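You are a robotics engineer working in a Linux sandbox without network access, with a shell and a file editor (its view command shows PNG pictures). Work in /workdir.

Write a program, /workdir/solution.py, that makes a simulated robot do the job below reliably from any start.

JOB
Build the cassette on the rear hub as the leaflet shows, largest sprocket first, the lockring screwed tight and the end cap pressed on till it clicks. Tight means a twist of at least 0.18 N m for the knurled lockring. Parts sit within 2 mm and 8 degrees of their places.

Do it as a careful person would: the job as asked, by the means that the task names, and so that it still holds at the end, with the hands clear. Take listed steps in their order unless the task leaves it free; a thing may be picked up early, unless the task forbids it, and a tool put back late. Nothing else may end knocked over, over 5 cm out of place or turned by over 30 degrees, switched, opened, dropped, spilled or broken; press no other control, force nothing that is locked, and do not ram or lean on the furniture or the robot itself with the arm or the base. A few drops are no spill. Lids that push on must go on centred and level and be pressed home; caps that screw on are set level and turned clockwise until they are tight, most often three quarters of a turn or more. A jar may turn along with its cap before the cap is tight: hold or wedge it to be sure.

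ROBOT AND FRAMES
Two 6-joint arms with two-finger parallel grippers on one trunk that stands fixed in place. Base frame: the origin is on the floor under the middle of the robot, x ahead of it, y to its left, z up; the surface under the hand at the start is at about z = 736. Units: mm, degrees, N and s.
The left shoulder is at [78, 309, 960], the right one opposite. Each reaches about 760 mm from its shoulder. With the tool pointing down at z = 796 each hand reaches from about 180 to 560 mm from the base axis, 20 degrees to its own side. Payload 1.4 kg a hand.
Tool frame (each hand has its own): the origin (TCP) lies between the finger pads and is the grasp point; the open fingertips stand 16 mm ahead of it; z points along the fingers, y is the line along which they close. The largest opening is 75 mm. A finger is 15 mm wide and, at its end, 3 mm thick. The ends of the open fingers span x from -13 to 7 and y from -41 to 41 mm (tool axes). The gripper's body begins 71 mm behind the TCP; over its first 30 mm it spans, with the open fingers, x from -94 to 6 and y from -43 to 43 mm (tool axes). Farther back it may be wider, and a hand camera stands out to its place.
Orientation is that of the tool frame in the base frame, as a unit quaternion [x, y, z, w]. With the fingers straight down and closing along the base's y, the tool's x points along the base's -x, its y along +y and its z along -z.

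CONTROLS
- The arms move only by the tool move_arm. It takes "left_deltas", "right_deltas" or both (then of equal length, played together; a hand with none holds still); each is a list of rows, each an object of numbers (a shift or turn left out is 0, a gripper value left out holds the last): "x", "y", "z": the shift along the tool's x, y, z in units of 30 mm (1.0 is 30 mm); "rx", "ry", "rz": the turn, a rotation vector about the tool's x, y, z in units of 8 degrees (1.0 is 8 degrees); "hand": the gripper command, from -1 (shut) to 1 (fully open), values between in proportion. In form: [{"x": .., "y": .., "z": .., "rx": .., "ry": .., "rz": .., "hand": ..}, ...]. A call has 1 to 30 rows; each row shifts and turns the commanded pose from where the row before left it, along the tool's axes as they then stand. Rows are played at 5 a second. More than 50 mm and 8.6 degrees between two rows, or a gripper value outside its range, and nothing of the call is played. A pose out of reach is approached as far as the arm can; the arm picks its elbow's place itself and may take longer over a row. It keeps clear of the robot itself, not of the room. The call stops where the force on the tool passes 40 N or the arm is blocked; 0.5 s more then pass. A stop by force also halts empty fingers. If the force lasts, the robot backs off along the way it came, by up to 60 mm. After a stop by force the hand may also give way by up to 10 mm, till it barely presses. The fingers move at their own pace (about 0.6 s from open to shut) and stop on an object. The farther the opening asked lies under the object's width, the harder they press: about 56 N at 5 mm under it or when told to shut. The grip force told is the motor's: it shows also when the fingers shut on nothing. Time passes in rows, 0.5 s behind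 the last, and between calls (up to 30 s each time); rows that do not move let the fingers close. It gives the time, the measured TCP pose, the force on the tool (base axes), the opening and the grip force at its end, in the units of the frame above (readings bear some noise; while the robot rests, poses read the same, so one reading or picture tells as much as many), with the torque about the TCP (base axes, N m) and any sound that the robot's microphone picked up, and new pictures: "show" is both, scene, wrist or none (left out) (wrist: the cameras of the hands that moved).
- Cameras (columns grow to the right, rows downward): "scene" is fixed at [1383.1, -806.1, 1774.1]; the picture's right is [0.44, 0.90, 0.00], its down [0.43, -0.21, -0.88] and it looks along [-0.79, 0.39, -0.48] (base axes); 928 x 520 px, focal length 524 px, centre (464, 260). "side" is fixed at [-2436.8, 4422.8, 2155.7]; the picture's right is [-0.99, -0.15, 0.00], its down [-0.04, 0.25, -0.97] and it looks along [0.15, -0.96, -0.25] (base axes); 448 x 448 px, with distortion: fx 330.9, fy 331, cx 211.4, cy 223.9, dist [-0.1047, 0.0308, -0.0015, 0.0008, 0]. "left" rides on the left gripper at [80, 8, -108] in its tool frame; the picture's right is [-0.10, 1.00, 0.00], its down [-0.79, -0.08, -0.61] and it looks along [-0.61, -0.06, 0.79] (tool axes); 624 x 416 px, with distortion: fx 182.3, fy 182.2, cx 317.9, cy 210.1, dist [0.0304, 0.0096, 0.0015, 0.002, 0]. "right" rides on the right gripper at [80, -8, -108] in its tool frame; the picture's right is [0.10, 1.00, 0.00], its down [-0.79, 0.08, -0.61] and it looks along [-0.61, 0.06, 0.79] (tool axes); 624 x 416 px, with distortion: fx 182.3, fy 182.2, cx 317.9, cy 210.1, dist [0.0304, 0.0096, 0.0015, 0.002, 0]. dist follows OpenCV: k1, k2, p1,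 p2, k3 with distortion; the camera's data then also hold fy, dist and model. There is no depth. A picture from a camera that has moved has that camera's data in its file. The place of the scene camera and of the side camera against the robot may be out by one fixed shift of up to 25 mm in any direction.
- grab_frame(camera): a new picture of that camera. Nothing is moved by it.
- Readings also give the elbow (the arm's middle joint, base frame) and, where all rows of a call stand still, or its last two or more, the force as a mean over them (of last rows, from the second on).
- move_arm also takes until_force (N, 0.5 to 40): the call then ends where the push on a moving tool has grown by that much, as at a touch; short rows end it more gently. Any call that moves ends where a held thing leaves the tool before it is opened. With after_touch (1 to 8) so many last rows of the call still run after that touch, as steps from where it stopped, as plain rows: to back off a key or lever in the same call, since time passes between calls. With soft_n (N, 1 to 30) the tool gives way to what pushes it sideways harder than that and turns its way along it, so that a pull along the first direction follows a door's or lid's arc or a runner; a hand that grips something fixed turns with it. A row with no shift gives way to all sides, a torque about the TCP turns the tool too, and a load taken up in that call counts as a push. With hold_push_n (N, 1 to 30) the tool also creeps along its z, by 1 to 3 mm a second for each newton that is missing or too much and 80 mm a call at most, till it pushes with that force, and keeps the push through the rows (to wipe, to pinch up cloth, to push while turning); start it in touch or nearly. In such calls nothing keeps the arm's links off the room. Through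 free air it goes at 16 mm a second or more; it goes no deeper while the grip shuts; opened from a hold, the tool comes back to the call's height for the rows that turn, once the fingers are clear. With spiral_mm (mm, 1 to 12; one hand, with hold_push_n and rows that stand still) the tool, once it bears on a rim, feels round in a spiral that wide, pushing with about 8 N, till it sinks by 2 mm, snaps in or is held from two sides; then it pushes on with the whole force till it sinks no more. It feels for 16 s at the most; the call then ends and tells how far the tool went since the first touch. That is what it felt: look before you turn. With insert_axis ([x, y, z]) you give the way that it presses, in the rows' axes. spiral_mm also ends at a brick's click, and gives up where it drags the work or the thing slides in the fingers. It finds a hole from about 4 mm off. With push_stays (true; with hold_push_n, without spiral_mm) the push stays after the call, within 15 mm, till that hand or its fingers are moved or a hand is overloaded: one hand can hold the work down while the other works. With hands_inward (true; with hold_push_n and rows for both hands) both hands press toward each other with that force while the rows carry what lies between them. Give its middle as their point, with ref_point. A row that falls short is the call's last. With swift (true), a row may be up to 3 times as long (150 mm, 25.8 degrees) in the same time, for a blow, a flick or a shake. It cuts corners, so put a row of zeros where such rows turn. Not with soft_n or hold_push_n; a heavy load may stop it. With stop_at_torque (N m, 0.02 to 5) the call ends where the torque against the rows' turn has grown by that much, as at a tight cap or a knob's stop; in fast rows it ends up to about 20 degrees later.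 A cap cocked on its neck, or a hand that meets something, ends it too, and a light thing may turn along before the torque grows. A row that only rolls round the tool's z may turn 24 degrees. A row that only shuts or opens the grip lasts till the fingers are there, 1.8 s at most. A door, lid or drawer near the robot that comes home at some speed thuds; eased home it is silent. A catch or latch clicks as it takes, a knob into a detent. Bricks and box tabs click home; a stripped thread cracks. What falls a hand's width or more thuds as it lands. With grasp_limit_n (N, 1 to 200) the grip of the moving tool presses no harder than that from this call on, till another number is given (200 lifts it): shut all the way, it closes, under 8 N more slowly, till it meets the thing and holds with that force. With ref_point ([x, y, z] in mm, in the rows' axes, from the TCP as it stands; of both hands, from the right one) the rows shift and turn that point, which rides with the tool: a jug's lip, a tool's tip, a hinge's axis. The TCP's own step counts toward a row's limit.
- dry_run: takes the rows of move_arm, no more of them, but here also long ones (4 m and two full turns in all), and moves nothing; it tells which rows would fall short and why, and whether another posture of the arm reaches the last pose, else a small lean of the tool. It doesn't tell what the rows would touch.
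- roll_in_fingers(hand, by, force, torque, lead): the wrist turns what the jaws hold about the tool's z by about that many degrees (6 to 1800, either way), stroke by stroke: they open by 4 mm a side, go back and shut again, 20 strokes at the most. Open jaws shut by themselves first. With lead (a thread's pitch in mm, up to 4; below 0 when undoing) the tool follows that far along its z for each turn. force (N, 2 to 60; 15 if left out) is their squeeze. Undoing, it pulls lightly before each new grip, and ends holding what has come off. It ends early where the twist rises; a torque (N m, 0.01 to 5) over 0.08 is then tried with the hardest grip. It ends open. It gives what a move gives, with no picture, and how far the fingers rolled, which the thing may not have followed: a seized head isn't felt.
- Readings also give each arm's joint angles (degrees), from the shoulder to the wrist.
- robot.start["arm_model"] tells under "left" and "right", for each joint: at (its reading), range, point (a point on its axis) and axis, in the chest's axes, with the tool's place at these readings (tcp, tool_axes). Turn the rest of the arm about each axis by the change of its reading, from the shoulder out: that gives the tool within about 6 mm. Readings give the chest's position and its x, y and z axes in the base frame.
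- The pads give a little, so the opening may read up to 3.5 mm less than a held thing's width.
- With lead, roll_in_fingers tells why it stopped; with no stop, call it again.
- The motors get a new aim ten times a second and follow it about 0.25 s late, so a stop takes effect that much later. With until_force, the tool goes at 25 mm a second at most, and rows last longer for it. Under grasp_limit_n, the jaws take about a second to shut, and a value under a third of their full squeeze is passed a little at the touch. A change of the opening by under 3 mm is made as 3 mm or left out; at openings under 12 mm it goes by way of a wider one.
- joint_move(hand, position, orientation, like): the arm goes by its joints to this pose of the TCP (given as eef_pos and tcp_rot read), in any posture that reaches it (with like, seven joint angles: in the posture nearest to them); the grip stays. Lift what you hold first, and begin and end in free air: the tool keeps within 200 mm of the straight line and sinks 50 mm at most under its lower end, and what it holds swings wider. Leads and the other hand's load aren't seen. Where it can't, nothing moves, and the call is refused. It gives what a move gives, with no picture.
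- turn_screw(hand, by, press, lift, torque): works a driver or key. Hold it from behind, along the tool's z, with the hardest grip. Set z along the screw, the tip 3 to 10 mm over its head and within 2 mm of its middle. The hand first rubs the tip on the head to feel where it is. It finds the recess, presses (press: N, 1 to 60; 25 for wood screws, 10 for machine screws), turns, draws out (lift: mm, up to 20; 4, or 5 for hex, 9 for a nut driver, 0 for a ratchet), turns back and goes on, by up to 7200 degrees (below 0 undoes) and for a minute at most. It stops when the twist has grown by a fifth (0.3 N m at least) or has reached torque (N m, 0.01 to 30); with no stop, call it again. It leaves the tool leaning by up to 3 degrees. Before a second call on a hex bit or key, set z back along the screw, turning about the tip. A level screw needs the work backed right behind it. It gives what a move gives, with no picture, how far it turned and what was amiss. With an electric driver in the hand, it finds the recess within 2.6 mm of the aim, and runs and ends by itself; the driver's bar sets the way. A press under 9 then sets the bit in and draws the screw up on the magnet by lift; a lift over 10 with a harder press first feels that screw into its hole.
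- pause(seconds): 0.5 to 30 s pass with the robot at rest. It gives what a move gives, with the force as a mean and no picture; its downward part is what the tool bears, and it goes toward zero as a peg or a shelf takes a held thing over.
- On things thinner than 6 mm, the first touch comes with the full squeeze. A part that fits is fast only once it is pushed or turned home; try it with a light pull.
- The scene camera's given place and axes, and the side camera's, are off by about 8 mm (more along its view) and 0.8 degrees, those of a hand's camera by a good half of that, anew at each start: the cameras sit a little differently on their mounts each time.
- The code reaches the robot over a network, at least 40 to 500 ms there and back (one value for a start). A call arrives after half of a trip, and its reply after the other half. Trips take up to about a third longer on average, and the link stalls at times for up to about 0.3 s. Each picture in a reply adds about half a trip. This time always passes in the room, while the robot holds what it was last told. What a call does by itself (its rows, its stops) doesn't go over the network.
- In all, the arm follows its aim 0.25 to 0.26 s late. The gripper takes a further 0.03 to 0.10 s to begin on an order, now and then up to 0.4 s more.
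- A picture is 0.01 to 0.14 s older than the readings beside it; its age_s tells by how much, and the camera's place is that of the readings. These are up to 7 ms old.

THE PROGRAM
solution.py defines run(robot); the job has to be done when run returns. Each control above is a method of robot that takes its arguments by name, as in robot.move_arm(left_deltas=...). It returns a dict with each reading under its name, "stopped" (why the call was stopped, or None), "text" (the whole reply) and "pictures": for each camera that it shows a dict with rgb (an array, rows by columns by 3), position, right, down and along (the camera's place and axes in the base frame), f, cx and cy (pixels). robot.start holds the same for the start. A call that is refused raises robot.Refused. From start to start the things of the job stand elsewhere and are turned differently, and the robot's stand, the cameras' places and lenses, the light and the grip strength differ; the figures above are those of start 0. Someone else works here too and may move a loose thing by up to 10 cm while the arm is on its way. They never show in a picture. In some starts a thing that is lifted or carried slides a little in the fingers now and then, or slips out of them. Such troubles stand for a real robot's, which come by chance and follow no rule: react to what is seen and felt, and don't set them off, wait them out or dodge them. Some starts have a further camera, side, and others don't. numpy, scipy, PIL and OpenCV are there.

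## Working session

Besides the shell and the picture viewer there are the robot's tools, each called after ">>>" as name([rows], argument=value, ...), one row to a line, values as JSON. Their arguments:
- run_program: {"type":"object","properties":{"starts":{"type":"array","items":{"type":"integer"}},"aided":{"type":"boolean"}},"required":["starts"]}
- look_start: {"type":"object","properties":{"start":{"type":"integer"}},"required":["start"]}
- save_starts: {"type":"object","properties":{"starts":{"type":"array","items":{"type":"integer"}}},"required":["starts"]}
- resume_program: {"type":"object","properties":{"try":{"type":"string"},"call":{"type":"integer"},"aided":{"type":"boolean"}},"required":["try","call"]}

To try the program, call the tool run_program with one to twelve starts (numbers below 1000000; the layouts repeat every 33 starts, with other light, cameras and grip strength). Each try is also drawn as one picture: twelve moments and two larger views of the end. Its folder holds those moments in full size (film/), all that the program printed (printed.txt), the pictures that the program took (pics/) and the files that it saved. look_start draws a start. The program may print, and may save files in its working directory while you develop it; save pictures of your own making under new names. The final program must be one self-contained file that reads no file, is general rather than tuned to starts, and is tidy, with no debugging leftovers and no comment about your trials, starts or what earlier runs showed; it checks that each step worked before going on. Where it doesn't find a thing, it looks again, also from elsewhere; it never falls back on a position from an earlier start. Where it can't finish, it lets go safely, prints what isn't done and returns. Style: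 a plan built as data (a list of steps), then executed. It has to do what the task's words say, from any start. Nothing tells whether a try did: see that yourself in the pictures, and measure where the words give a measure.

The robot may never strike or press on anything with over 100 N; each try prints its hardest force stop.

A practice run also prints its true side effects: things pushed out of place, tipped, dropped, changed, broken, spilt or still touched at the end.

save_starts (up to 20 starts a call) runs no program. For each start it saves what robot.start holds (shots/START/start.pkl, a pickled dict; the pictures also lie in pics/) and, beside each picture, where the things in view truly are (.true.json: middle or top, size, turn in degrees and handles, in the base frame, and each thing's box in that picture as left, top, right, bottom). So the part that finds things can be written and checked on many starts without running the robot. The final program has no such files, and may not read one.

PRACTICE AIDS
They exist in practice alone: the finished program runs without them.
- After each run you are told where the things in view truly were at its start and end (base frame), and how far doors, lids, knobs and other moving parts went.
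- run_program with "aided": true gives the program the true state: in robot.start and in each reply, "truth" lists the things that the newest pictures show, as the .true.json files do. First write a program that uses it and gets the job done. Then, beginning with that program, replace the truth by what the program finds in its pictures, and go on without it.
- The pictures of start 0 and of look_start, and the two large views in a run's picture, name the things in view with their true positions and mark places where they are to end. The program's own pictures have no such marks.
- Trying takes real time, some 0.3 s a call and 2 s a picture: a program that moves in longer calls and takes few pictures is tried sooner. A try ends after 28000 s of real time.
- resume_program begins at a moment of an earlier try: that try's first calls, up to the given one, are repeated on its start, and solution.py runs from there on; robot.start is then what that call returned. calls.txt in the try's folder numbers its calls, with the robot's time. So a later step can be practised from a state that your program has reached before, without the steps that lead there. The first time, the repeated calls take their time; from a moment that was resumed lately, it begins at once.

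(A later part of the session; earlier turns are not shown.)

```bash
cd /workdir; wc -l src/*.py; cat src/p1.py src/p2.py
```

```text
  111 src/p1.py
  197 src/p2.py
  287 src/p3.py
  199 src/p4.py
  681 src/p5.py
 1475 total
"""Build the cassette on the rear hub, as the leaflet shows.

Everything is planned in the board frame: its origin lies on the hub's axis on
top of the parts board, x points away from the robot and z up (mm, degrees).
The hand cameras tell where the hands and the parts truly are, by fitting edge
models to their pictures.  While one hand works at the hub, the other watches.
"""
import itertools
import re
from collections import namedtuple

import cv2
import numpy as np
from scipy import ndimage
from scipy.optimize import least_squares
from scipy.spatial.transform import Rotation

Step = namedtuple("Step", "action part")

PLAN = [
    Step("stack", "thick spacer"),
    Step("stack", "sprocket 17"),
    Step("stack", "thin spacer 1"),
    Step("stack", "sprocket 16"),
    Step("stack", "thin spacer 2"),
    Step("stack", "sprocket 15"),
    Step("stack", "thin spacer 3"),
    Step("stack", "sprocket 14"),
    Step("stack", "thin spacer 4"),
    Step("stack", "sprocket 13"),
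    Step("stack", "thin spacer 5"),
    Step("stack", "sprocket 12"),
    Step("stack", "thin spacer 6"),
    Step("stack", "sprocket 11"),
    Step("screw_on", "lockring"),
    Step("press_on", "end cap"),
]


class Failed(Exception):
    """Something did not work; the step may be tried again."""


class OutOfReach(Failed):
    """A part lies so that the fingers cannot get round it."""


# ------------------------------------------------------------------ geometry

UP = np.array([0.0, 0.0, 1.0])


def turn(vector):
    return Rotation.from_rotvec(np.radians(np.asarray(vector, float))).as_matrix()


def unit(v):
    return v / (np.linalg.norm(v, axis=-1, keepdims=True) + 1e-12)


def wrap(angle, period=360.0):
    return (angle + period / 2) % period - period / 2


def bearing(v):
    return np.degrees(np.arctan2(v[1], v[0]))


def polar(radius, angle, z=0.0):
    a = np.radians(angle)
    return np.stack(np.broadcast_arrays(radius * np.cos(a), radius * np.sin(a), z), -1)


def pointing(heading, tilt):
    """Tool axes for fingers that lean by tilt from straight down toward heading."""
    return turn([0, 0, heading]) @ turn([0, 180 - tilt, 0])


class Pose:
    def __init__(self, p=(0, 0, 0), R=np.eye(3)):
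        self.p, self.R = np.array(p, float), R

    def __matmul__(self, other):
        return Pose(self(other.p), self.R @ other.R)

    def __call__(self, points):
        return np.asarray(points) @ self.R.T + self.p

    def __sub__(self, other):
        """The shift and rotation vector that lead from the other pose to this one."""
        rotation = Rotation.from_matrix(self.R @ other.R.T).as_rotvec()
        return np.r_[self.p - other.p, np.degrees(rotation)]

    def __add__(self, twist):
        return Pose(self.p + twist[:3], turn(twist[3:]) @ self.R)

    def inverse(self):
        return Pose(-self.R.T @ self.p, self.R.T)

    def raised(self, height):
        return Pose(self.p + height * UP, self.R)

    @property
    def yaw(self):
        return bearing((self.R[0, 0] + self.R[1, 1], self.R[1, 0] - self.R[0, 1]))

    @property
    def lean(self):
        return np.degrees(np.arccos(min(1.0, abs(self.R[2, 2]))))


# ------------------------------------------------------- shapes of the things

Pinch = namedtuple("Pinch", "heading middle width play", defaults=[0])


class Shape:
    """A thing's edges, and the solid rings with which it hides other edges."""

    def __init__(self):
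        self.rows, self.walls, self.solids = np.zeros((0, 16)), [], []

    def edge(self, path, side, face, rounding=0.0, weight=1.0):
        """Add the edge along a fine path, between a side wall and a top or bottom face."""
        steps = np.diff(path, axis=0)
        along, ones = unit(steps), np.ones((len(steps), 1))
        rank = (len(self.rows) + np.arange(len(steps))) * 0.618034 % 1
        self.rows = np.r_[self.rows, np.c_[
            path[:-1] + steps / 2, along, side * np.cross(along, UP), ones * face * UP,
            ones * rounding, ones * weight, np.linalg.norm(steps, axis=1), rank]]
        return self

    def outline(self, corners, spacing, side=1, face=1, **style):
        for a, b in zip(corners, np.roll(corners, -1, axis=0)):
            count = max(1, round(np.linalg.norm(b - a) / spacing))
            self.edge(np.linspace(a, b, count + 1), side, face, **style)
        return self

    def ring(self, inner, outer, low, high, rounding=0.0, weight=1.0, faces=(1, -1)):
        for (radius, side), face in itertools.product(((outer, 1), (inner, -1)), faces):
            if radius:
                path = polar(radius, np.linspace(0, 360, int(4 * radius)), high if face > 0 else low)
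                self.edge(path, side, face, rounding, weight)
        if high - low >= 3:
            self.walls.append((outer, low + 1.5, high - 1.5, weight))
        self.solids.append((inner, outer, low, high))
        return self

    def edges(self, eye, focal):
        """Points, directions and weights of the edges that face the eye, a few pixels apart."""
        pixels = focal * self.rows[:, 14] / np.linalg.norm(eye - self.rows[:, :3], axis=1)
        rows = self.rows[self.rows[:, 15] < pixels * self.rows[:, 13] / 2]
        point, along, side, face, rounding = np.split(rows[:, :13], [3, 6, 9, 12], axis=1)
        a, b = ((unit(eye - point) * n).sum(1, keepdims=True) for n in (side, face))
        crease = (a > 0) & (b > 0)
        normal = unit(np.where(crease, side + face, abs(b) * side + abs(a) * face))
        weight = np.where(crease, np.where(rounding > 0.5, 0, 0.6), 1)
        found = np.c_[point + rounding * (normal - side - face), along, weight]
        found = [found[((np.maximum(a, b) > 0) & (weight > 0))[:, 0]]]
        for radius, low, high, density in self.walls:
            pixels = focal * (high - low) * np.hypot(*eye[:2]) / ((eye - high * UP) ** 2).sum()
            count = round(density * (4 + pixels / 2))
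            graze = np.degrees(np.arccos(min(1.0, radius / np.hypot(*eye[:2]))))
            for angle in (bearing(eye) - graze, bearing(eye) + graze):
                found.append(np.c_[polar(radius, angle, np.linspace(low, high, count)),
                                   np.tile([0, 0, 1, 1], (count, 1))])
        return np.concatenate(found)

    def hides(self, eye, points):
        ray = points - eye
        rise = np.where(abs(ray[:, 2]) < 1e-6, 1e-6, ray[:, 2])
        nearest = -(ray[:, :2] @ eye[:2]) / (ray[:, :2] ** 2).sum(1)
        last = 1 - 1.5 / np.linalg.norm(ray, axis=1)
        hidden = np.zeros(len(points), bool)
        for inner, outer, low, high in self.solids:
            a, b = (low + 0.25 - eye[2]) / rise, (high - 0.25 - eye[2]) / rise
            enter, leave = np.maximum(np.minimum(a, b), 0), np.minimum(np.maximum(a, b), last)
            t = np.array([np.clip(nearest, enter, leave), enter, leave])
            r = np.hypot(eye[0] + ray[:, 0] * t, eye[1] + ray[:, 1] * t)
            hidden |= (enter < leave) & (r[0] < outer - 0.25) & (r.max(0) > inner + 0.25)
        return hidden


class Thing:
    def __init__(self, shape, pose):
        self.shape, self.pose = shape, pose


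class Part(Thing):
    """A loose part.  Its origin lies on its axis, in the face on which it rests."""

    def __init__(self, name, shape, post, radius, height, teeth=0, yaw=0):
        super().__init__(shape, Pose(post, turn(yaw * UP)))
        self.name, self.radius, self.height, self.teeth = name, radius, height, teeth
        self.post, self.flat = np.array(post, float), height < 5

    def near(self, place, within):
        return np.hypot(*(self.pose.p - place)[:2]) < within

    def pinches(self):
        """Ways to pinch the part by its rim, in its own frame.  A sprocket is held by two teeth."""
        level = max(self.height / 2, self.height - 3)
        if not self.teeth:
            return [Pinch(heading, level * UP, 2 * self.radius) for heading in range(0, 360, 10)]
        tips = polar(self.radius, np.arange(self.teeth) * 360 / self.teeth, level)
        return [Pinch(bearing(a - b) - 90, (a + b) / 2, np.linalg.norm(a - b))
                for skip in {self.teeth // 2, (self.teeth + 1) // 2}
                for a, b in zip(tips, np.roll(tips, skip, axis=0))]

    def wall_pinches(self):
        """Ways to pinch a sprocket between a tooth and its bore; a finger may sink in beside them."""
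        middle, width = (self.radius + BORE) / 2, self.radius - BORE
        return [Pinch(angle + side, polar(middle, angle, self.height / 2), width, play=7)
                for angle in np.linspace(0, 360, self.teeth, endpoint=False) for side in (-90, 90)]


BOARD = np.array([[-159.5, -349, 0], [139, -349, 0], [139, 349, 0], [-159.5, 349, 0]])
STAND = np.array([[-41.3, -59, 19.75], [41.3, -59, 19.75], [41.3, 59, 19.75], [-41.3, 59, 19.75]])
POST_TOP, SHOULDER, FREEHUB_TOP, CAP_SEAT, AXLE_TOP = 12.0, 108.0, 143.0, 153.0, 162.5
HUB, BORE, RIB_YAW, RIB_PITCH = np.zeros(3), 15.5, 30.0, 60.0
SPROCKET_POSTS = {17: (92, 290), 16: (-100, 290), 15: (-4, 200), 14: (-100, 110),
                  13: (92, 110), 12: (-4, 290), 11: (-100, 200)}
THIN_POSTS = [(-105, -115), (-105, -275), (85, -275), (85, -195), (-10, -275), (-105, -195)]
THICK_POST, LOCKRING_POST, CAP_POST = (-10, -195), (-10, -115), (85, -115)


def splined(core, rib, half_width, yaw, z):
    """Corners of the outline of six ribs or notches."""
    angles = [-half_width, 0, half_width, half_width, RIB_PITCH / 2, RIB_PITCH - half_width]
    angles = (yaw + RIB_PITCH * np.arange(6)[:, None] + angles).ravel()
    return polar(np.tile([rib] * 3 + [core] * 3, 6) + 0.1, angles, z)


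def sprocket(teeth):
    tip, height, half = 12.7 / (2 * np.sin(np.pi / teeth)) + 1.88, 1.85, np.pi / teeth
    flank = half - 2.9 / (tip - 3.5)
    angles = np.degrees(2 * half * np.arange(teeth)[:, None]
                        + [-flank, -1.3 / tip, 1.3 / tip, flank, half]).ravel()
    radii = tip - np.tile([3.5, 0, 0, 3.5, 5.6], teeth)
    shape = Shape()
    for face, z in ((1, height), (-1, 0)):
        shape.outline(polar(radii, angles, z), 2.2, 1, face)
        shape.outline(splined(BORE, 17.5, 16.7, 0, z), 2.2, -1, face)
    shape.solids.append((16.0, tip - 3.5, 0, height))
    post = (*SPROCKET_POSTS[teeth], POST_TOP)
    return Part(f"sprocket {teeth}", shape, post, tip, height, teeth, yaw=23 * teeth - 90)


def spacer(name, post, height):
    return Part(name, Shape().ring(17.6, 20.5, 0, height, 1.0), (*post, POST_TOP), 20.5, height)


def make_parts():
    parts = [sprocket(teeth) for teeth in SPROCKET_POSTS]
    parts += [spacer(f"thin spacer {i + 1}", post, 3.0) for i, post in enumerate(THIN_POSTS)]
    parts += [spacer("thick spacer", THICK_POST, 4.5),
              Part("lockring", Shape().ring(8.3, 19.5, 0, 8, 0.3), (*LOCKRING_POST, 13), 19.5, 8),
              Part("end cap", Shape().ring(0, 10.4, 0, 13, 1.0), (*CAP_POST, 8), 10.4, 13)]
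    return {part.name: part for part in parts}


def make_hub():
    hub = Shape().outline(STAND, 3, weight=0.15).outline(STAND * [1, 1, 0], 3, face=-1, weight=0.1)
    hub.ring(0, 7.5, FREEHUB_TOP, AXLE_TOP, 0.9, faces=(1,))
    hub.ring(12.8, 15, SHOULDER, FREEHUB_TOP, faces=()).walls.pop()
    hub.outline(splined(15, 17.05, 15, RIB_YAW, FREEHUB_TOP - 0.5), 2)
    hub.walls.append((16.95, SHOULDER + 1, FREEHUB_TOP - 2, 1))
    hub.ring(0, 19.5, 103, SHOULDER).ring(0, 29, 99.5, 103, 0.6).ring(0, 28, 48.5, 52, 0.6, 0.5)
    hub.solids += [(0, 16.3, SHOULDER, FREEHUB_TOP - 1), (0, 16, 20, 100), (0, 55, 0, 19)]
    return Thing(hub, Pose())


def make_board():
    """The board, followed by its wooden posts; the last two are those of the lockring and the cap."""
    things = [Thing(Shape().outline(BOARD, 3, weight=0.25), Pose())]
    for places, radius, height, boss, top in ((SPROCKET_POSTS.values(), 19, POST_TOP, 14.5, 14.3),
                                              (THIN_POSTS + [THICK_POST], 19, POST_TOP, 15.9, 14.3),
                                              ([LOCKRING_POST], 13, 8.2, 6.5, 12.2),
                                              ([CAP_POST], 9.9, 8.2, 6.5, 12.0)):
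        post = Shape().ring(0, radius, 0, height, 0.3, 0.4).ring(0, boss, height, top, 0.3, 0.4, faces=(1,))
        things += [Thing(post, Pose((*place, 0))) for place in places]
    return things


# A finger in the tool frame, y counted outward from its pad: its outline, and its hull.
FINGER_OUTLINE = np.array([
    [7.1, 22.7, -49.1], [7.1, 16.4, -34], [7.1, 7.5, -12.9], [6.9, 5.5, -1.1], [7, 2.6, 14.2],
    [6.4, 0.3, 14.7], [-4, 0.1, 14.5], [-16.5, 0.1, 0.9], [-25.6, 0.7, -9.4], [-41.9, 1.8, -27.3]])
FINGER_HULL = np.array([[7, 0, 15], [7, 3, 15], [-4, 0, 15], [-4, 3, 15], [7, 23, -49],
                        [7, 0, -75], [7, 23, -75], [-85, 0, -75], [-85, 15, -75]])
FINGER_END = np.r_[FINGER_HULL[:4], [[7, 6, 0], [-17, 0, 0], [-17, 5, 0]]]
GRIPPER_BODY = np.array(list(itertools.product((-94, 6), (-45, 45), (-71, -101))))
FINGERTIP = np.array([7, 0, 15.5])


def both_fingers(points, gap):
    return [(points + [0, gap / 2, 0]) * [1, side, 1] for side in (1, -1)]


def finger_edges(gap):
    found = []
    for outline in both_fingers(FINGER_OUTLINE, gap):
        for a, b in zip(outline, outline[1:]):
            count = max(2, round(np.linalg.norm(b - a) / 2.2))
            found += [np.r_[a + (b - a) * (i + 0.5) / count, unit(b - a), 1] for i in range(count)]
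    return np.array(found)
```

```bash
cd /workdir; cat src/p3.py src/p4.py
```

```text
# -------------------------------------------------------------------- vision

DIRECTIONS = 8
Fit = namedtuple("Fit", "pose support")


def best_of(fits):
    return max(fits, key=lambda found: found.support, default=Fit(None, 0.0))


def sample(image, pixels, method=cv2.INTER_CUBIC):
    return cv2.remap(image, pixels.astype(np.float32), None, method, borderMode=cv2.BORDER_REPLICATE)


class View:
    """A picture and the pose of the camera that took it."""

    def __init__(self, picture, camera):
        self.rgb, self.camera, self.lens = picture["rgb"], camera, picture["dist"]
        self.focal = np.array([picture["f"], picture["fy"]])
        self.centre = np.array([picture["cx"] - 0.45, picture["cy"] - 0.9])
        self.size = np.array(self.rgb.shape[1::-1])
        self.covered = np.pad(np.zeros(self.size[::-1] - 10, np.uint8), 5, constant_values=1)
        opponent = np.float32([[0.33, 0.33, 0.33], [0.8, 0, -0.8], [-0.45, 0.9, -0.45]])
        smooth = cv2.GaussianBlur(self.rgb.astype(np.float32), (0, 0), 0.6)
        self.image = cv2.transform(22 * np.sqrt(smooth + 20), opponent)
        self.maps = self.edge_maps()

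    def edge_maps(self):
        """How much of an edge lies near each pixel, by direction: a wide and a narrow map."""
        gx, gy = (cv2.Sobel(self.image, -1, *order, scale=1 / 8) for order in ((1, 0), (0, 1)))
        xx, xy, yy = (cv2.transform(m, np.ones((1, 3))) for m in (gx * gx, gx * gy, gy * gy))
        total = xx + yy + 1e-6
        size = np.sqrt(total)
        self.grain = float(np.percentile(size[::4, ::4], 30))
        strength = np.clip((size - 1.5 * self.grain) / 7, 0, 1) * total / cv2.dilate(total, None)
        wide, narrow = [], []
        for angle in np.arange(DIRECTIONS) * np.pi / DIRECTIONS:
            c, s = float(np.cos(angle)), float(np.sin(angle))
            share = (c * c * xx + 2 * c * s * xy + s * s * yy) / total
            edge = strength * np.square(np.square(share))
            wide.append(cv2.GaussianBlur(cv2.dilate(edge, None), (0, 0), 1.6))
            narrow.append(cv2.GaussianBlur(edge, (0, 0), 0.6))
        return np.array(wide), np.array(narrow)

    def project(self, points):
        q = (points - self.camera.p) @ self.camera.R
        x, y = (np.clip(q[..., i] / np.maximum(q[..., 2], 1e-3), -3, 3) for i in (0, 1))
        k1, k2, p1, p2, k3 = self.lens
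        r = np.minimum(x * x + y * y, 5)
        gain = 1 + r * (k1 + r * (k2 + r * k3))
        return np.stack([x * gain + 2 * p1 * x * y + p2 * (r + 2 * x * x),
                         y * gain + 2 * p2 * x * y + p1 * (r + 2 * y * y)], -1) * self.focal + self.centre

    def index(self, pixels):
        column, row = (np.clip(pixels[..., i] + 0.5, 0, self.size[i] - 1).astype(int) for i in (0, 1))
        return row, column

    def cover(self, hand, gap):
        """Leave out the part of the picture that a gripper fills."""
        for hull in both_fingers(FINGER_HULL, gap) + [GRIPPER_BODY]:
            corners = cv2.convexHull(np.round(self.project(hand(hull))).astype(np.int32))
            cv2.fillConvexPoly(self.covered, corners, 1)
            cv2.polylines(self.covered, [corners], True, 1, 3)

    def shows(self, points):
        return self.covered[self.index(self.project(points))] == 0

    def visible_edges(self, things, scene, density=1):
        """The edges of these things, in the board frame, that nothing in the scene hides."""
        found = []
        for thing in things:
            edges = thing.shape.edges(thing.pose.inverse()(self.camera.p), density * self.focal[0])
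            found.append(moved(edges, thing.pose))
        found = np.concatenate(found)
        found = found[self.shows(found[:, :3])]
        for thing in scene:
            local = thing.pose.inverse()
            found = found[~thing.shape.hides(local(self.camera.p), local(found[:, :3]))]
        return found

    def edges_across(self, pixels, normals, reach=4):
        """Offsets and weights of the three strongest edges along each normal."""
        steps = np.arange(-reach - 1, reach + 1.1, 0.5)
        line = pixels[:, None] + normals[:, None] * steps[:, None]
        along = (normals[:, ::-1] * [1, -1])[:, None]
        profile = sum(sample(self.image, line + k * along) for k in (-0.8, 0, 0.8)) / 3
        slope = np.linalg.norm(profile[:, 2:] - profile[:, :-2], axis=2)
        before, peak, after = slope[:, :-2], slope[:, 1:-1], slope[:, 2:]
        offsets = steps[2:-2] + 0.25 * (before - after) / np.minimum(before - 2 * peak + after, -1e-3)
        peak = np.where((peak > before) & (peak >= after), peak, 0)
        best = np.argsort(-peak, axis=1)[:, :3]
        peak, offsets = np.take_along_axis(peak, best, 1), np.take_along_axis(offsets, best, 1)
        return offsets, np.clip((peak - 2 * self.grain) / 6, 0, 1) * peak / (peak[:, :1] + 1e-6)


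def moved(edges, pose):
    return np.c_[pose(edges[:, :3]), edges[:, 3:6] @ pose.R.T, edges[:, 6]]


def spread(shift, angle):
    """Columns of twists, each one standard deviation of what a pose may be off by."""
    return np.diag(np.r_[np.broadcast_to(shift, 3), np.broadcast_to(angle, 3)].astype(float))


CERTAIN = np.zeros((6, 1))


class Overlay:
    """Model edges laid over a view, and how they move as the model's pose does."""

    def __init__(self, view, edges, pose=Pose(), doubt=CERTAIN):
        points, along = pose(edges[:, :3]), edges[:, 3:6] @ pose.R.T
        self.view, self.weights, self.pixels = view, edges[:, 6], view.project(points)
        self.normals = unit(view.project(points + 0.1 * along) - self.pixels)[:, ::-1] * [1, -1]
        shifts = doubt.T[:, None, :3] + np.cross(np.radians(doubt.T[:, None, 3:]), points - pose.p)
        self.flow = (view.project(points + 0.01 * shifts) - self.pixels) / 0.01
        self.bins = np.round(bearing(self.normals.T) * DIRECTIONS / 180).astype(int) % DIRECTIONS

    def scores(self, guesses, level):
        some = slice(None, None, 1 + len(self.pixels) // 400)
        pixels = self.pixels[some] + np.tensordot(guesses, self.flow[:, some], 1)
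        found = self.view.maps[level][(self.bins[some], *self.view.index(pixels))]
        return found @ self.weights[some] / self.weights[some].sum()


def search(sights, pose, doubt):
    """The best pose within the doubt, to about a pixel.  Sights pair views with model edges."""
    random = np.random.default_rng(0)
    overlays = [Overlay(view, edges, pose, doubt) for view, edges in sights]
    best = np.zeros((1, doubt.shape[1]))
    for level, scatter, count in ((0, 1.2, 1500), (0, 0.5, 700), (0, 0.25, 500), (1, 0.15, 500), (1, 0.07, 300)):
        guesses = best[random.integers(len(best), size=count)]
        guesses = np.r_[best, guesses + scatter * random.normal(size=guesses.shape)]
        score = np.mean([overlay.scores(guesses, level) for overlay in overlays], axis=0)
        best = guesses[np.argsort(0.003 * (guesses ** 2).sum(1) - score)[:25]]
    return pose + doubt @ best[0]


def refine(sights, pose, doubt):
    """Draw the model's edges onto the nearest ones in the views, to a fraction of a pixel."""
    overlays = [Overlay(view, edges, pose, doubt) for view, edges in sights]
    found = [overlay.view.edges_across(overlay.pixels, overlay.normals) for overlay in overlays]
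    offsets, strengths = (np.concatenate(column) for column in zip(*found))
    slopes = np.concatenate([(overlay.flow * overlay.normals).sum(2).T for overlay in overlays])
    weights = np.concatenate([overlay.weights for overlay in overlays])
    change = np.zeros(doubt.shape[1])
    for width in (1.3, 1.1, 0.9, 0.8, 0.7, 0.6, 0.6, 0.6, 0.6):
        match = strengths * np.exp(-0.5 * ((offsets - (slopes @ change)[:, None]) / width) ** 2)
        match *= weights[:, None] / (match.sum(1, keepdims=True) + 0.2)
        change = np.linalg.solve(slopes.T * match.sum(1) @ slopes + 0.5 * np.eye(len(change)),
                                 slopes.T @ (match * offsets).sum(1))
    return Fit(pose + doubt @ change, match.sum() / weights.sum())


def fit(sights_at, pose, doubt):
    """Search and refine a pose; sights_at gives the sights to be expected of a pose."""
    result = Fit(pose, 0.0)
    for stage in range(3):
        sights = [(view, edges) for view, edges in sights_at(result.pose) if len(edges) >= 8]
        if not sights:
            return Fit(pose, 0.0)
        result = refine(sights, result.pose, doubt) if stage else Fit(search(sights, pose, doubt), 0.0)
    return result


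def fit_things(views, things, pose, doubt, scene):
    """Fit the pose of the first of the things; the others ride on it."""
    others = [thing for thing in scene if thing not in things]

    def sights_at(pose):
        ghosts = [Thing(thing.shape, pose @ things[0].pose.inverse() @ thing.pose) for thing in things]
        return [(view, moved(view.visible_edges(ghosts, others + ghosts), pose.inverse())) for view in views]
    return fit(sights_at, pose, doubt)


def fit_camera(view, scene, pivot, doubt, unsure=()):
    """Correct a view's camera by the scene it shows; the doubt is that of a pose at the pivot."""
    origin, known = Pose(pivot), [thing for thing in scene if thing not in unsure]
    sights = [(view, moved(view.visible_edges(known, scene), origin.inverse()))]
    found = fit(lambda pose: sights, origin, doubt)
    return Fit(origin @ found.pose.inverse() @ view.camera, found.support)


def evidence(views, thing, scene):
    """The support of those of a thing's edges that nothing else in the scene accounts for."""
    sights = []
    for view in views:
        edges = view.visible_edges([thing], scene + [thing])
        own, known = Overlay(view, edges), Overlay(view, view.visible_edges(scene, scene, 3))
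        apart = own.pixels[:, None] - known.pixels
        alike = (abs(apart).max(2) < 4) & (abs((apart * known.normals).sum(2)) < 1.2)
        alike &= abs(own.normals @ known.normals.T) > 0.9
        edge_on = abs(unit(view.camera.p - thing.pose.p) @ thing.pose.R[:, 2]) < 0.2
        if not (edge_on or alike.any(1).all()):
            sights.append((view, edges[~alike.any(1)]))
    count = sum(len(edges) for _, edges in sights)
    return count and refine(sights, Pose(), CERTAIN).support * count / (count + 25)


def contrast(view, part, places, axes):
    """For many poses, how much a part's face would stand out from what lies within and around it."""
    inner, outer = part.shape.solids[0][:2]
    inset = min(2.5, (outer - inner) / 2)
    radii = np.array([inner + inset, inner - 3.5 if inner else outer + 4, outer - inset, part.radius + 4])
    circles = polar(radii[:, None], np.arange(0, 360, 24), part.height).reshape(-1, 3)
    pixels = view.project(places[:, None] + circles @ axes.transpose(0, 2, 1))
    a, within, b, around = np.split(sample(view.image, pixels, cv2.INTER_LINEAR), 4, axis=1)
    ridge = np.sqrt(np.maximum(((a - within) * (b - around) - (a - b) ** 2).sum(2), 0))
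    return (ridge / (ridge + 15) * (1 - view.covered[view.index(pixels[:, :ridge.shape[1]])])).mean(1)


def likely_poses(views, part, centre, taken):
    """Poses round a centre in which a part may lie, flat or leaning, apart from the places taken."""
    random, count = np.random.default_rng(), 32000
    lean = random.uniform(8, 42, count) * (random.random(count) < 0.65 * (part.radius > part.height))
    height = np.where(lean > 0, part.radius * np.sin(np.radians(lean)), random.choice([-8, 0, 0, 5, 14, 20], count))
    places = centre * [1, 1, 0] + polar(190 * random.random(count) ** 0.8, random.uniform(0, 360, count), height)
    leans = polar(lean, random.uniform(0, 360, count))
    for scatter, keep in ((3, 200), (2.5, 100), (2, 50), (1.5, 30), (1, 20), (0, 14)):
        axes = turn(leans)
        score = sum(contrast(view, part, places, axes) for view in views)
        score *= np.linalg.norm((places[:, None] - taken)[..., :2], axis=2).min(1) > 8
        score *= (abs(places[:, :2]) < [200, 400]).all(1)
        score *= (places[:, 2] > part.radius * np.hypot(*axes[:, 2, :2].T) - 13) & (axes[:, 2, 2] > 0.65)
        kept = []
        for _ in range(keep):
            kept.append(score.argmax())
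            score[np.linalg.norm(places - places[kept[-1]], axis=1) < 8] = -1
        kept = np.repeat(kept, 10000 // keep if scatter else 1)
        places = places[kept] + scatter * random.normal(size=(len(kept), 3))
        leans = leans[kept] + scatter * random.normal(size=(len(kept), 3)) * [3, 3, 0] * (leans[kept] != 0)
    return [Pose(place, axes) for place, axes in zip(places, turn(leans))]


def fit_stray(views, part, guess, scene):
    """Fit a part in any pose near a guess; the support is the evidence for it."""
    for shift, lean, spin in ((2.5, 7, 10), (1, 3, 3)):
        guess = fit_things(views, [part], guess, spread(shift, (lean, lean, spin * bool(part.teeth))), scene).pose
    return Fit(guess, evidence(views, Thing(part.shape, guess), [thing for thing in scene if thing is not part]))


def fit_mount(shots, nominal):
    """Where a camera truly sits on its gripper, from pictures of the fingers with their gaps."""
    origin = Pose(nominal.p)
    sights = [(View(picture, nominal), moved(finger_edges(gap), origin.inverse())) for picture, gap in shots]
    found = fit(lambda pose: sights, search(sights, origin, spread(5, 0)), spread(1.5, 0.15))
    return Fit(origin @ found.pose.inverse() @ nominal, found.support)


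def find_board(view, posts, height):
    """Rough camera poses in the board frame, from a view whose camera is given in the base frame.

    The wooden posts show as warm spots on the blue board, and their pattern is matched.
    """
    cell, corner = 3.0, np.array([120, -600, height])
    grid = corner + cell * np.stack(np.meshgrid(np.arange(230), np.arange(400), 0, indexing="ij"), -1)[:, :, 0]
    pixels = view.project(grid)
    colour = np.log(cv2.GaussianBlur(view.rgb.astype(np.float32), (0, 0), 0.7) + 12)
    warmth = sample(np.clip(colour[..., 0] - colour[..., 2], -0.6, 0.3), pixels)
    contrast = ndimage.gaussian_filter(warmth, 10 / cell) - ndimage.gaussian_filter(warmth, 30 / cell)
    spots = (contrast == ndimage.maximum_filter(contrast, 15)) & (contrast > 0.07) & view.shows(grid)
    if spots.sum() < 6:
        return []
    distance, nearest = ndimage.distance_transform_edt(~spots, cell, return_indices=True)
    closeness = np.pad(np.exp(-(distance / 16) ** 2), 130)
    matches = []
    for yaw, scale in itertools.product(range(-30, 31, 3), (0.92, 0.96, 1, 1.04, 1.08)):
        cells = np.round(scale * posts @ turn([0, 0, yaw]).T / cell).astype(int)[:, :2]
        score = sum(closeness[i:i + spots.shape[0], j:j + spots.shape[1]] for i, j in cells + 130)
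        at = np.unravel_index(score.argmax(), score.shape)
        matches.append((score[at], yaw, at, cells))
    given, cameras = view.camera, []
    for _, yaw, at, cells in sorted(matches, key=lambda match: -match[0])[:4]:
        rows, columns = np.clip(cells + at, 0, np.array(spots.shape) - 1).T
        near = distance[rows, columns] < 20
        seen = pixels[tuple(nearest[:, rows, columns])][near]
        start = Pose(grid[at] - posts[0, 2] * UP, turn([0, 0, yaw])).inverse() @ given

        def misfit(twist):
            view.camera = start + twist
            return np.r_[(view.project(posts[near]) - seen).ravel(), twist[:3] / 40, twist[3:] / 5]
        cameras.append(start + least_squares(misfit, np.zeros(6), loss="soft_l1").x)
    view.camera = given
    return cameras


# ---------------------------------------------------------------------- arms

SIGN = {"left": 1, "right": -1}
UPPER_ARM, FOREARM, WRIST_LINK, WRIST = 264.0, 252.2, 74.0, np.array([-44, 0, -166.3])
CROSSBAR, COLUMN = np.array([158, np.inf, 843]), 37.0   # the trunk's front top edge; an arm's foot
FULL_GAP = 75.0
SLACK = spread(0.8, 0.25)
GOOD_SCENE = 0.47


def shoulder(side):
    return np.array([60.0, 300.0 * SIGN[side], 960.0])


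def posture(side, pose):
    """For a tool pose in the base frame: the degrees left to the nearest joint limit
    (the stretched elbow is one), and the tool's twist for a degree of each joint."""
    wrist = pose(WRIST)
    out = polar(1, bearing(wrist - shoulder(side)))
    across, root = np.array([-out[1], out[0], 0]), shoulder(side) + 20 * out
    swing = pose.R[:, 2] @ across
    link = unit(pose.R[:, 2] - swing * across)
    fifth = np.cross(across, link)
    reach = wrist - WRIST_LINK * link - root
    bend = np.arccos(np.clip((reach @ reach - UPPER_ARM ** 2 - FOREARM ** 2) / (2 * UPPER_ARM * FOREARM), -1, 1))
    lift = np.arctan2(reach @ out, reach[2]) - np.arctan2(FOREARM * np.sin(bend), UPPER_ARM + FOREARM * np.cos(bend))
    elbow = root + UPPER_ARM * (np.sin(lift) * out + np.cos(lift) * UP)
    bend, lift, swing = np.degrees([bend, lift, np.arcsin(swing)])
    nod = 166.2 - bearing((-link[2], link @ out)) - lift - bend
    margin = min(bend - 12, 160 - bend, 88 - abs(nod), 88 - abs(swing), 118 - abs(bearing(fifth @ pose.R)))
    axes = np.array([UP, across, across, across, fifth, pose.R[:, 2]])
    points = np.array([shoulder(side), root, elbow, root + reach, wrist, wrist])
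    return margin, np.c_[np.cross(np.radians(axes), pose.p - points), axes].T


def between(start, goal, step, angle):
    """Evenly spaced poses from just after the start up to the goal."""
    twist = goal - start
    count = int(max(np.linalg.norm(twist[:3]) / step, np.linalg.norm(twist[3:]) / angle)) + 1
    return [start + twist * (i + 1) / count for i in range(count)]


def along(way):
    """Poses a few centimetres apart, on a way that is given by its corners."""
    return [pose for a, b in zip(way, way[1:]) for pose in between(a, b, 25, 20)]


def gripper_balls(hand, gap):
    """Centres and radii of balls that hold the gripper, wrist and camera, fingertips apart."""
    half = gap / 2
    balls = np.array([[-12, half + 4, -20, 20], [-15, half + 8, -52, 25], [-55, half + 4, -55, 25],
                      [-20, 22, -86, 34], [-68, 22, -86, 34], [-44, 0, -130, 38],
                      [-44, 0, -175, 52], [-44, 0, -240, 55], [35, 0, -120, 25], [87, 0, -117, 32]])
    balls = np.r_[balls, balls[:5] * [1, -1, 1, 1]]
    return hand(balls[:, :3]), balls[:, 3]


def distance_to(balls, hand, gap):
    """How far a gripper stays from some balls."""
    centres, radii = gripper_balls(hand, gap)
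    return (np.linalg.norm(centres[:, None] - balls[0], axis=2) - radii[:, None] - balls[1]).min()


class Arm:
    """An arm that is steered in the board frame.

    Its readings are off the truth.  Each picture refines a belief of where the board
    stands (x, y, z, yaw) and of each joint's offset; what is left over is the slack.
    The arm also rests a little off its aim; the trim makes up for that.
    """

    def __init__(self, job, side):
        self.job, self.side, self.sign = job, side, SIGN[side]
        self.belief, self.slack, self.covariance = np.zeros(10), np.zeros(6), None
        self.aim, self.trim, self.mount = self.reading, np.zeros(6), None

    def read(self, name):
        return self.job.reply[f"{self.side}_{name}"]

    @property
    def reading(self):
        return Pose(self.read("eef_pos"), Rotation.from_quat(self.read("tcp_rot")).as_matrix())

    @property
    def gap(self):
        return self.read("finger_gap")

    @property
    def board(self):
        return Pose(self.belief[:3], turn(self.belief[3] * UP))

    @property
    def hand(self):
        return self.board.inverse() @ (self.reading + self.error(self.reading))

    def error(self, reading):
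        return posture(self.side, reading)[1] @ self.belief[4:] + self.slack

    def reading_for(self, hand):
        true = reading = self.board @ hand
        for _ in range(3):
            reading = true + -self.error(reading)
        return reading

    def margin(self, hand):
        """The degrees left to a joint's limit or the millimetres to the trunk, whichever are fewer."""
        true = self.board @ hand
        reading = true + -self.error(true)
        centres, radii = gripper_balls(reading, FULL_GAP)
        trunk = np.minimum(np.linalg.norm(np.maximum(centres - CROSSBAR, 0), axis=1),
                           np.hypot(*(centres - shoulder(self.side))[:, :2].T) - COLUMN)
        return min(posture(self.side, reading)[0], (trunk - radii).min())

    def heading_to(self, point):
        return bearing(point - self.board.inverse()(shoulder(self.side)))

    def sensitivity(self):
        lever = np.cross(np.radians(UP), self.reading.p - self.board.p)
        return np.c_[-np.eye(6, 3), -np.r_[lever, UP], posture(self.side, self.reading)[1]]

    def doubt(self):
        slopes = self.sensitivity()
        return np.linalg.cholesky(slopes @ self.covariance @ slopes.T + SLACK ** 2)

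    def learn(self, hand):
        """Take in where a picture shows the hand to be."""
        self.slack = np.zeros(6)
        if self.covariance is None:
            yaw = (self.reading @ hand.inverse()).yaw
            self.belief = np.r_[self.reading.p - turn(yaw * UP) @ hand.p, yaw, np.zeros(6)]
            self.covariance = np.diag(np.square([30, 30, 30, 8, 0.3, 1, 1.3, 1.5, 1.5, 2.5]))
        slopes, doubt = self.sensitivity(), self.doubt()
        gain = self.covariance @ slopes.T @ np.linalg.inv(doubt @ doubt.T)
        self.belief += gain @ (self.board @ hand - self.board @ self.hand)
        self.covariance += 1e-3 * np.eye(10) - gain @ slopes @ self.covariance
        self.slack = self.board @ hand - self.board @ self.hand

    def reframe(self, origin):
        board = self.board @ origin
        self.belief[:4] = *board.p, board.yaw

    def play(self, path, gap=None, **options):
        """Lead the aim along a path, past poses just out of reach; tell why it was stopped, if it was."""
        shortfall = 0
        while path:
            rows = []
            for before, pose in zip([self.aim] + path, path[:30]):
                twist = (before.inverse() @ pose - Pose()) / [30, 30, 30, 8, 8, 8]
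                rows.append(dict(zip(("x", "y", "z", "rx", "ry", "rz"), twist.tolist())))
            if gap is not None:
                rows[0]["hand"] = float(np.clip(2 * gap / FULL_GAP - 1, -1, 1))
            reply = self.job.reply = self.job.robot.move_arm(**{f"{self.side}_deltas": rows}, **options)
            self.job.heard += [line for line in reply["text"].splitlines() if line.startswith("heard")]
            if reply["stopped"]:
                self.aim = self.reading
                return reply["stopped"]
            short = re.search(r"out of reach.*?row (\d+)", reply["text"])
            played = int(short[1]) if short else len(rows)
            self.aim, path = path[played - 1], path[played:]
            if short:
                wanted, self.aim = self.aim, self.reading + self.trim
                shortfall += 3 + np.linalg.norm(wanted.p - self.aim.p)
                if shortfall > 40:
                    return f"the {self.side} arm does not reach"
                path = path and between(self.aim, path[0], 35, 7) + path[1:]
        return None

    def push(self, *poses, step=35, angle=7, **options):
        """Go through poses of the hand, where something may hold it back."""
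        path = [self.aim]
        for pose in poses:
            path += between(path[-1], self.reading_for(pose) + self.trim, step, angle)
        last = path[-1] - path[-2]
        if np.linalg.norm(last[:3]) > 6:
            path[-1:] = [path[-2] + share * last for share in (0.6, 0.9, 1)]
        return self.play(path[1:], **options)

    def move(self, *poses, **options):
        """Go through poses of the hand in free air."""
        stopped = self.push(*poses, **options)
        if stopped:
            raise Failed(stopped)
        self.trim += 0.3 * (self.aim - self.reading - self.trim)

    def settle(self, goal, within, tries=5):
        """Edge toward a pose; the joints stick and slip, so that takes several steps."""
        for _ in range(tries):
            off = goal - self.hand
            if np.linalg.norm(off[:3] / within) < 1 and np.linalg.norm(off[3:]) < 0.8:
                break
            self.move(goal)

    def open(self, gap, **options):
        self.play([self.aim], gap, **options)

    def picture(self):
        return self.job.robot.grab_frame(camera=self.side)["pictures"][self.side]
```

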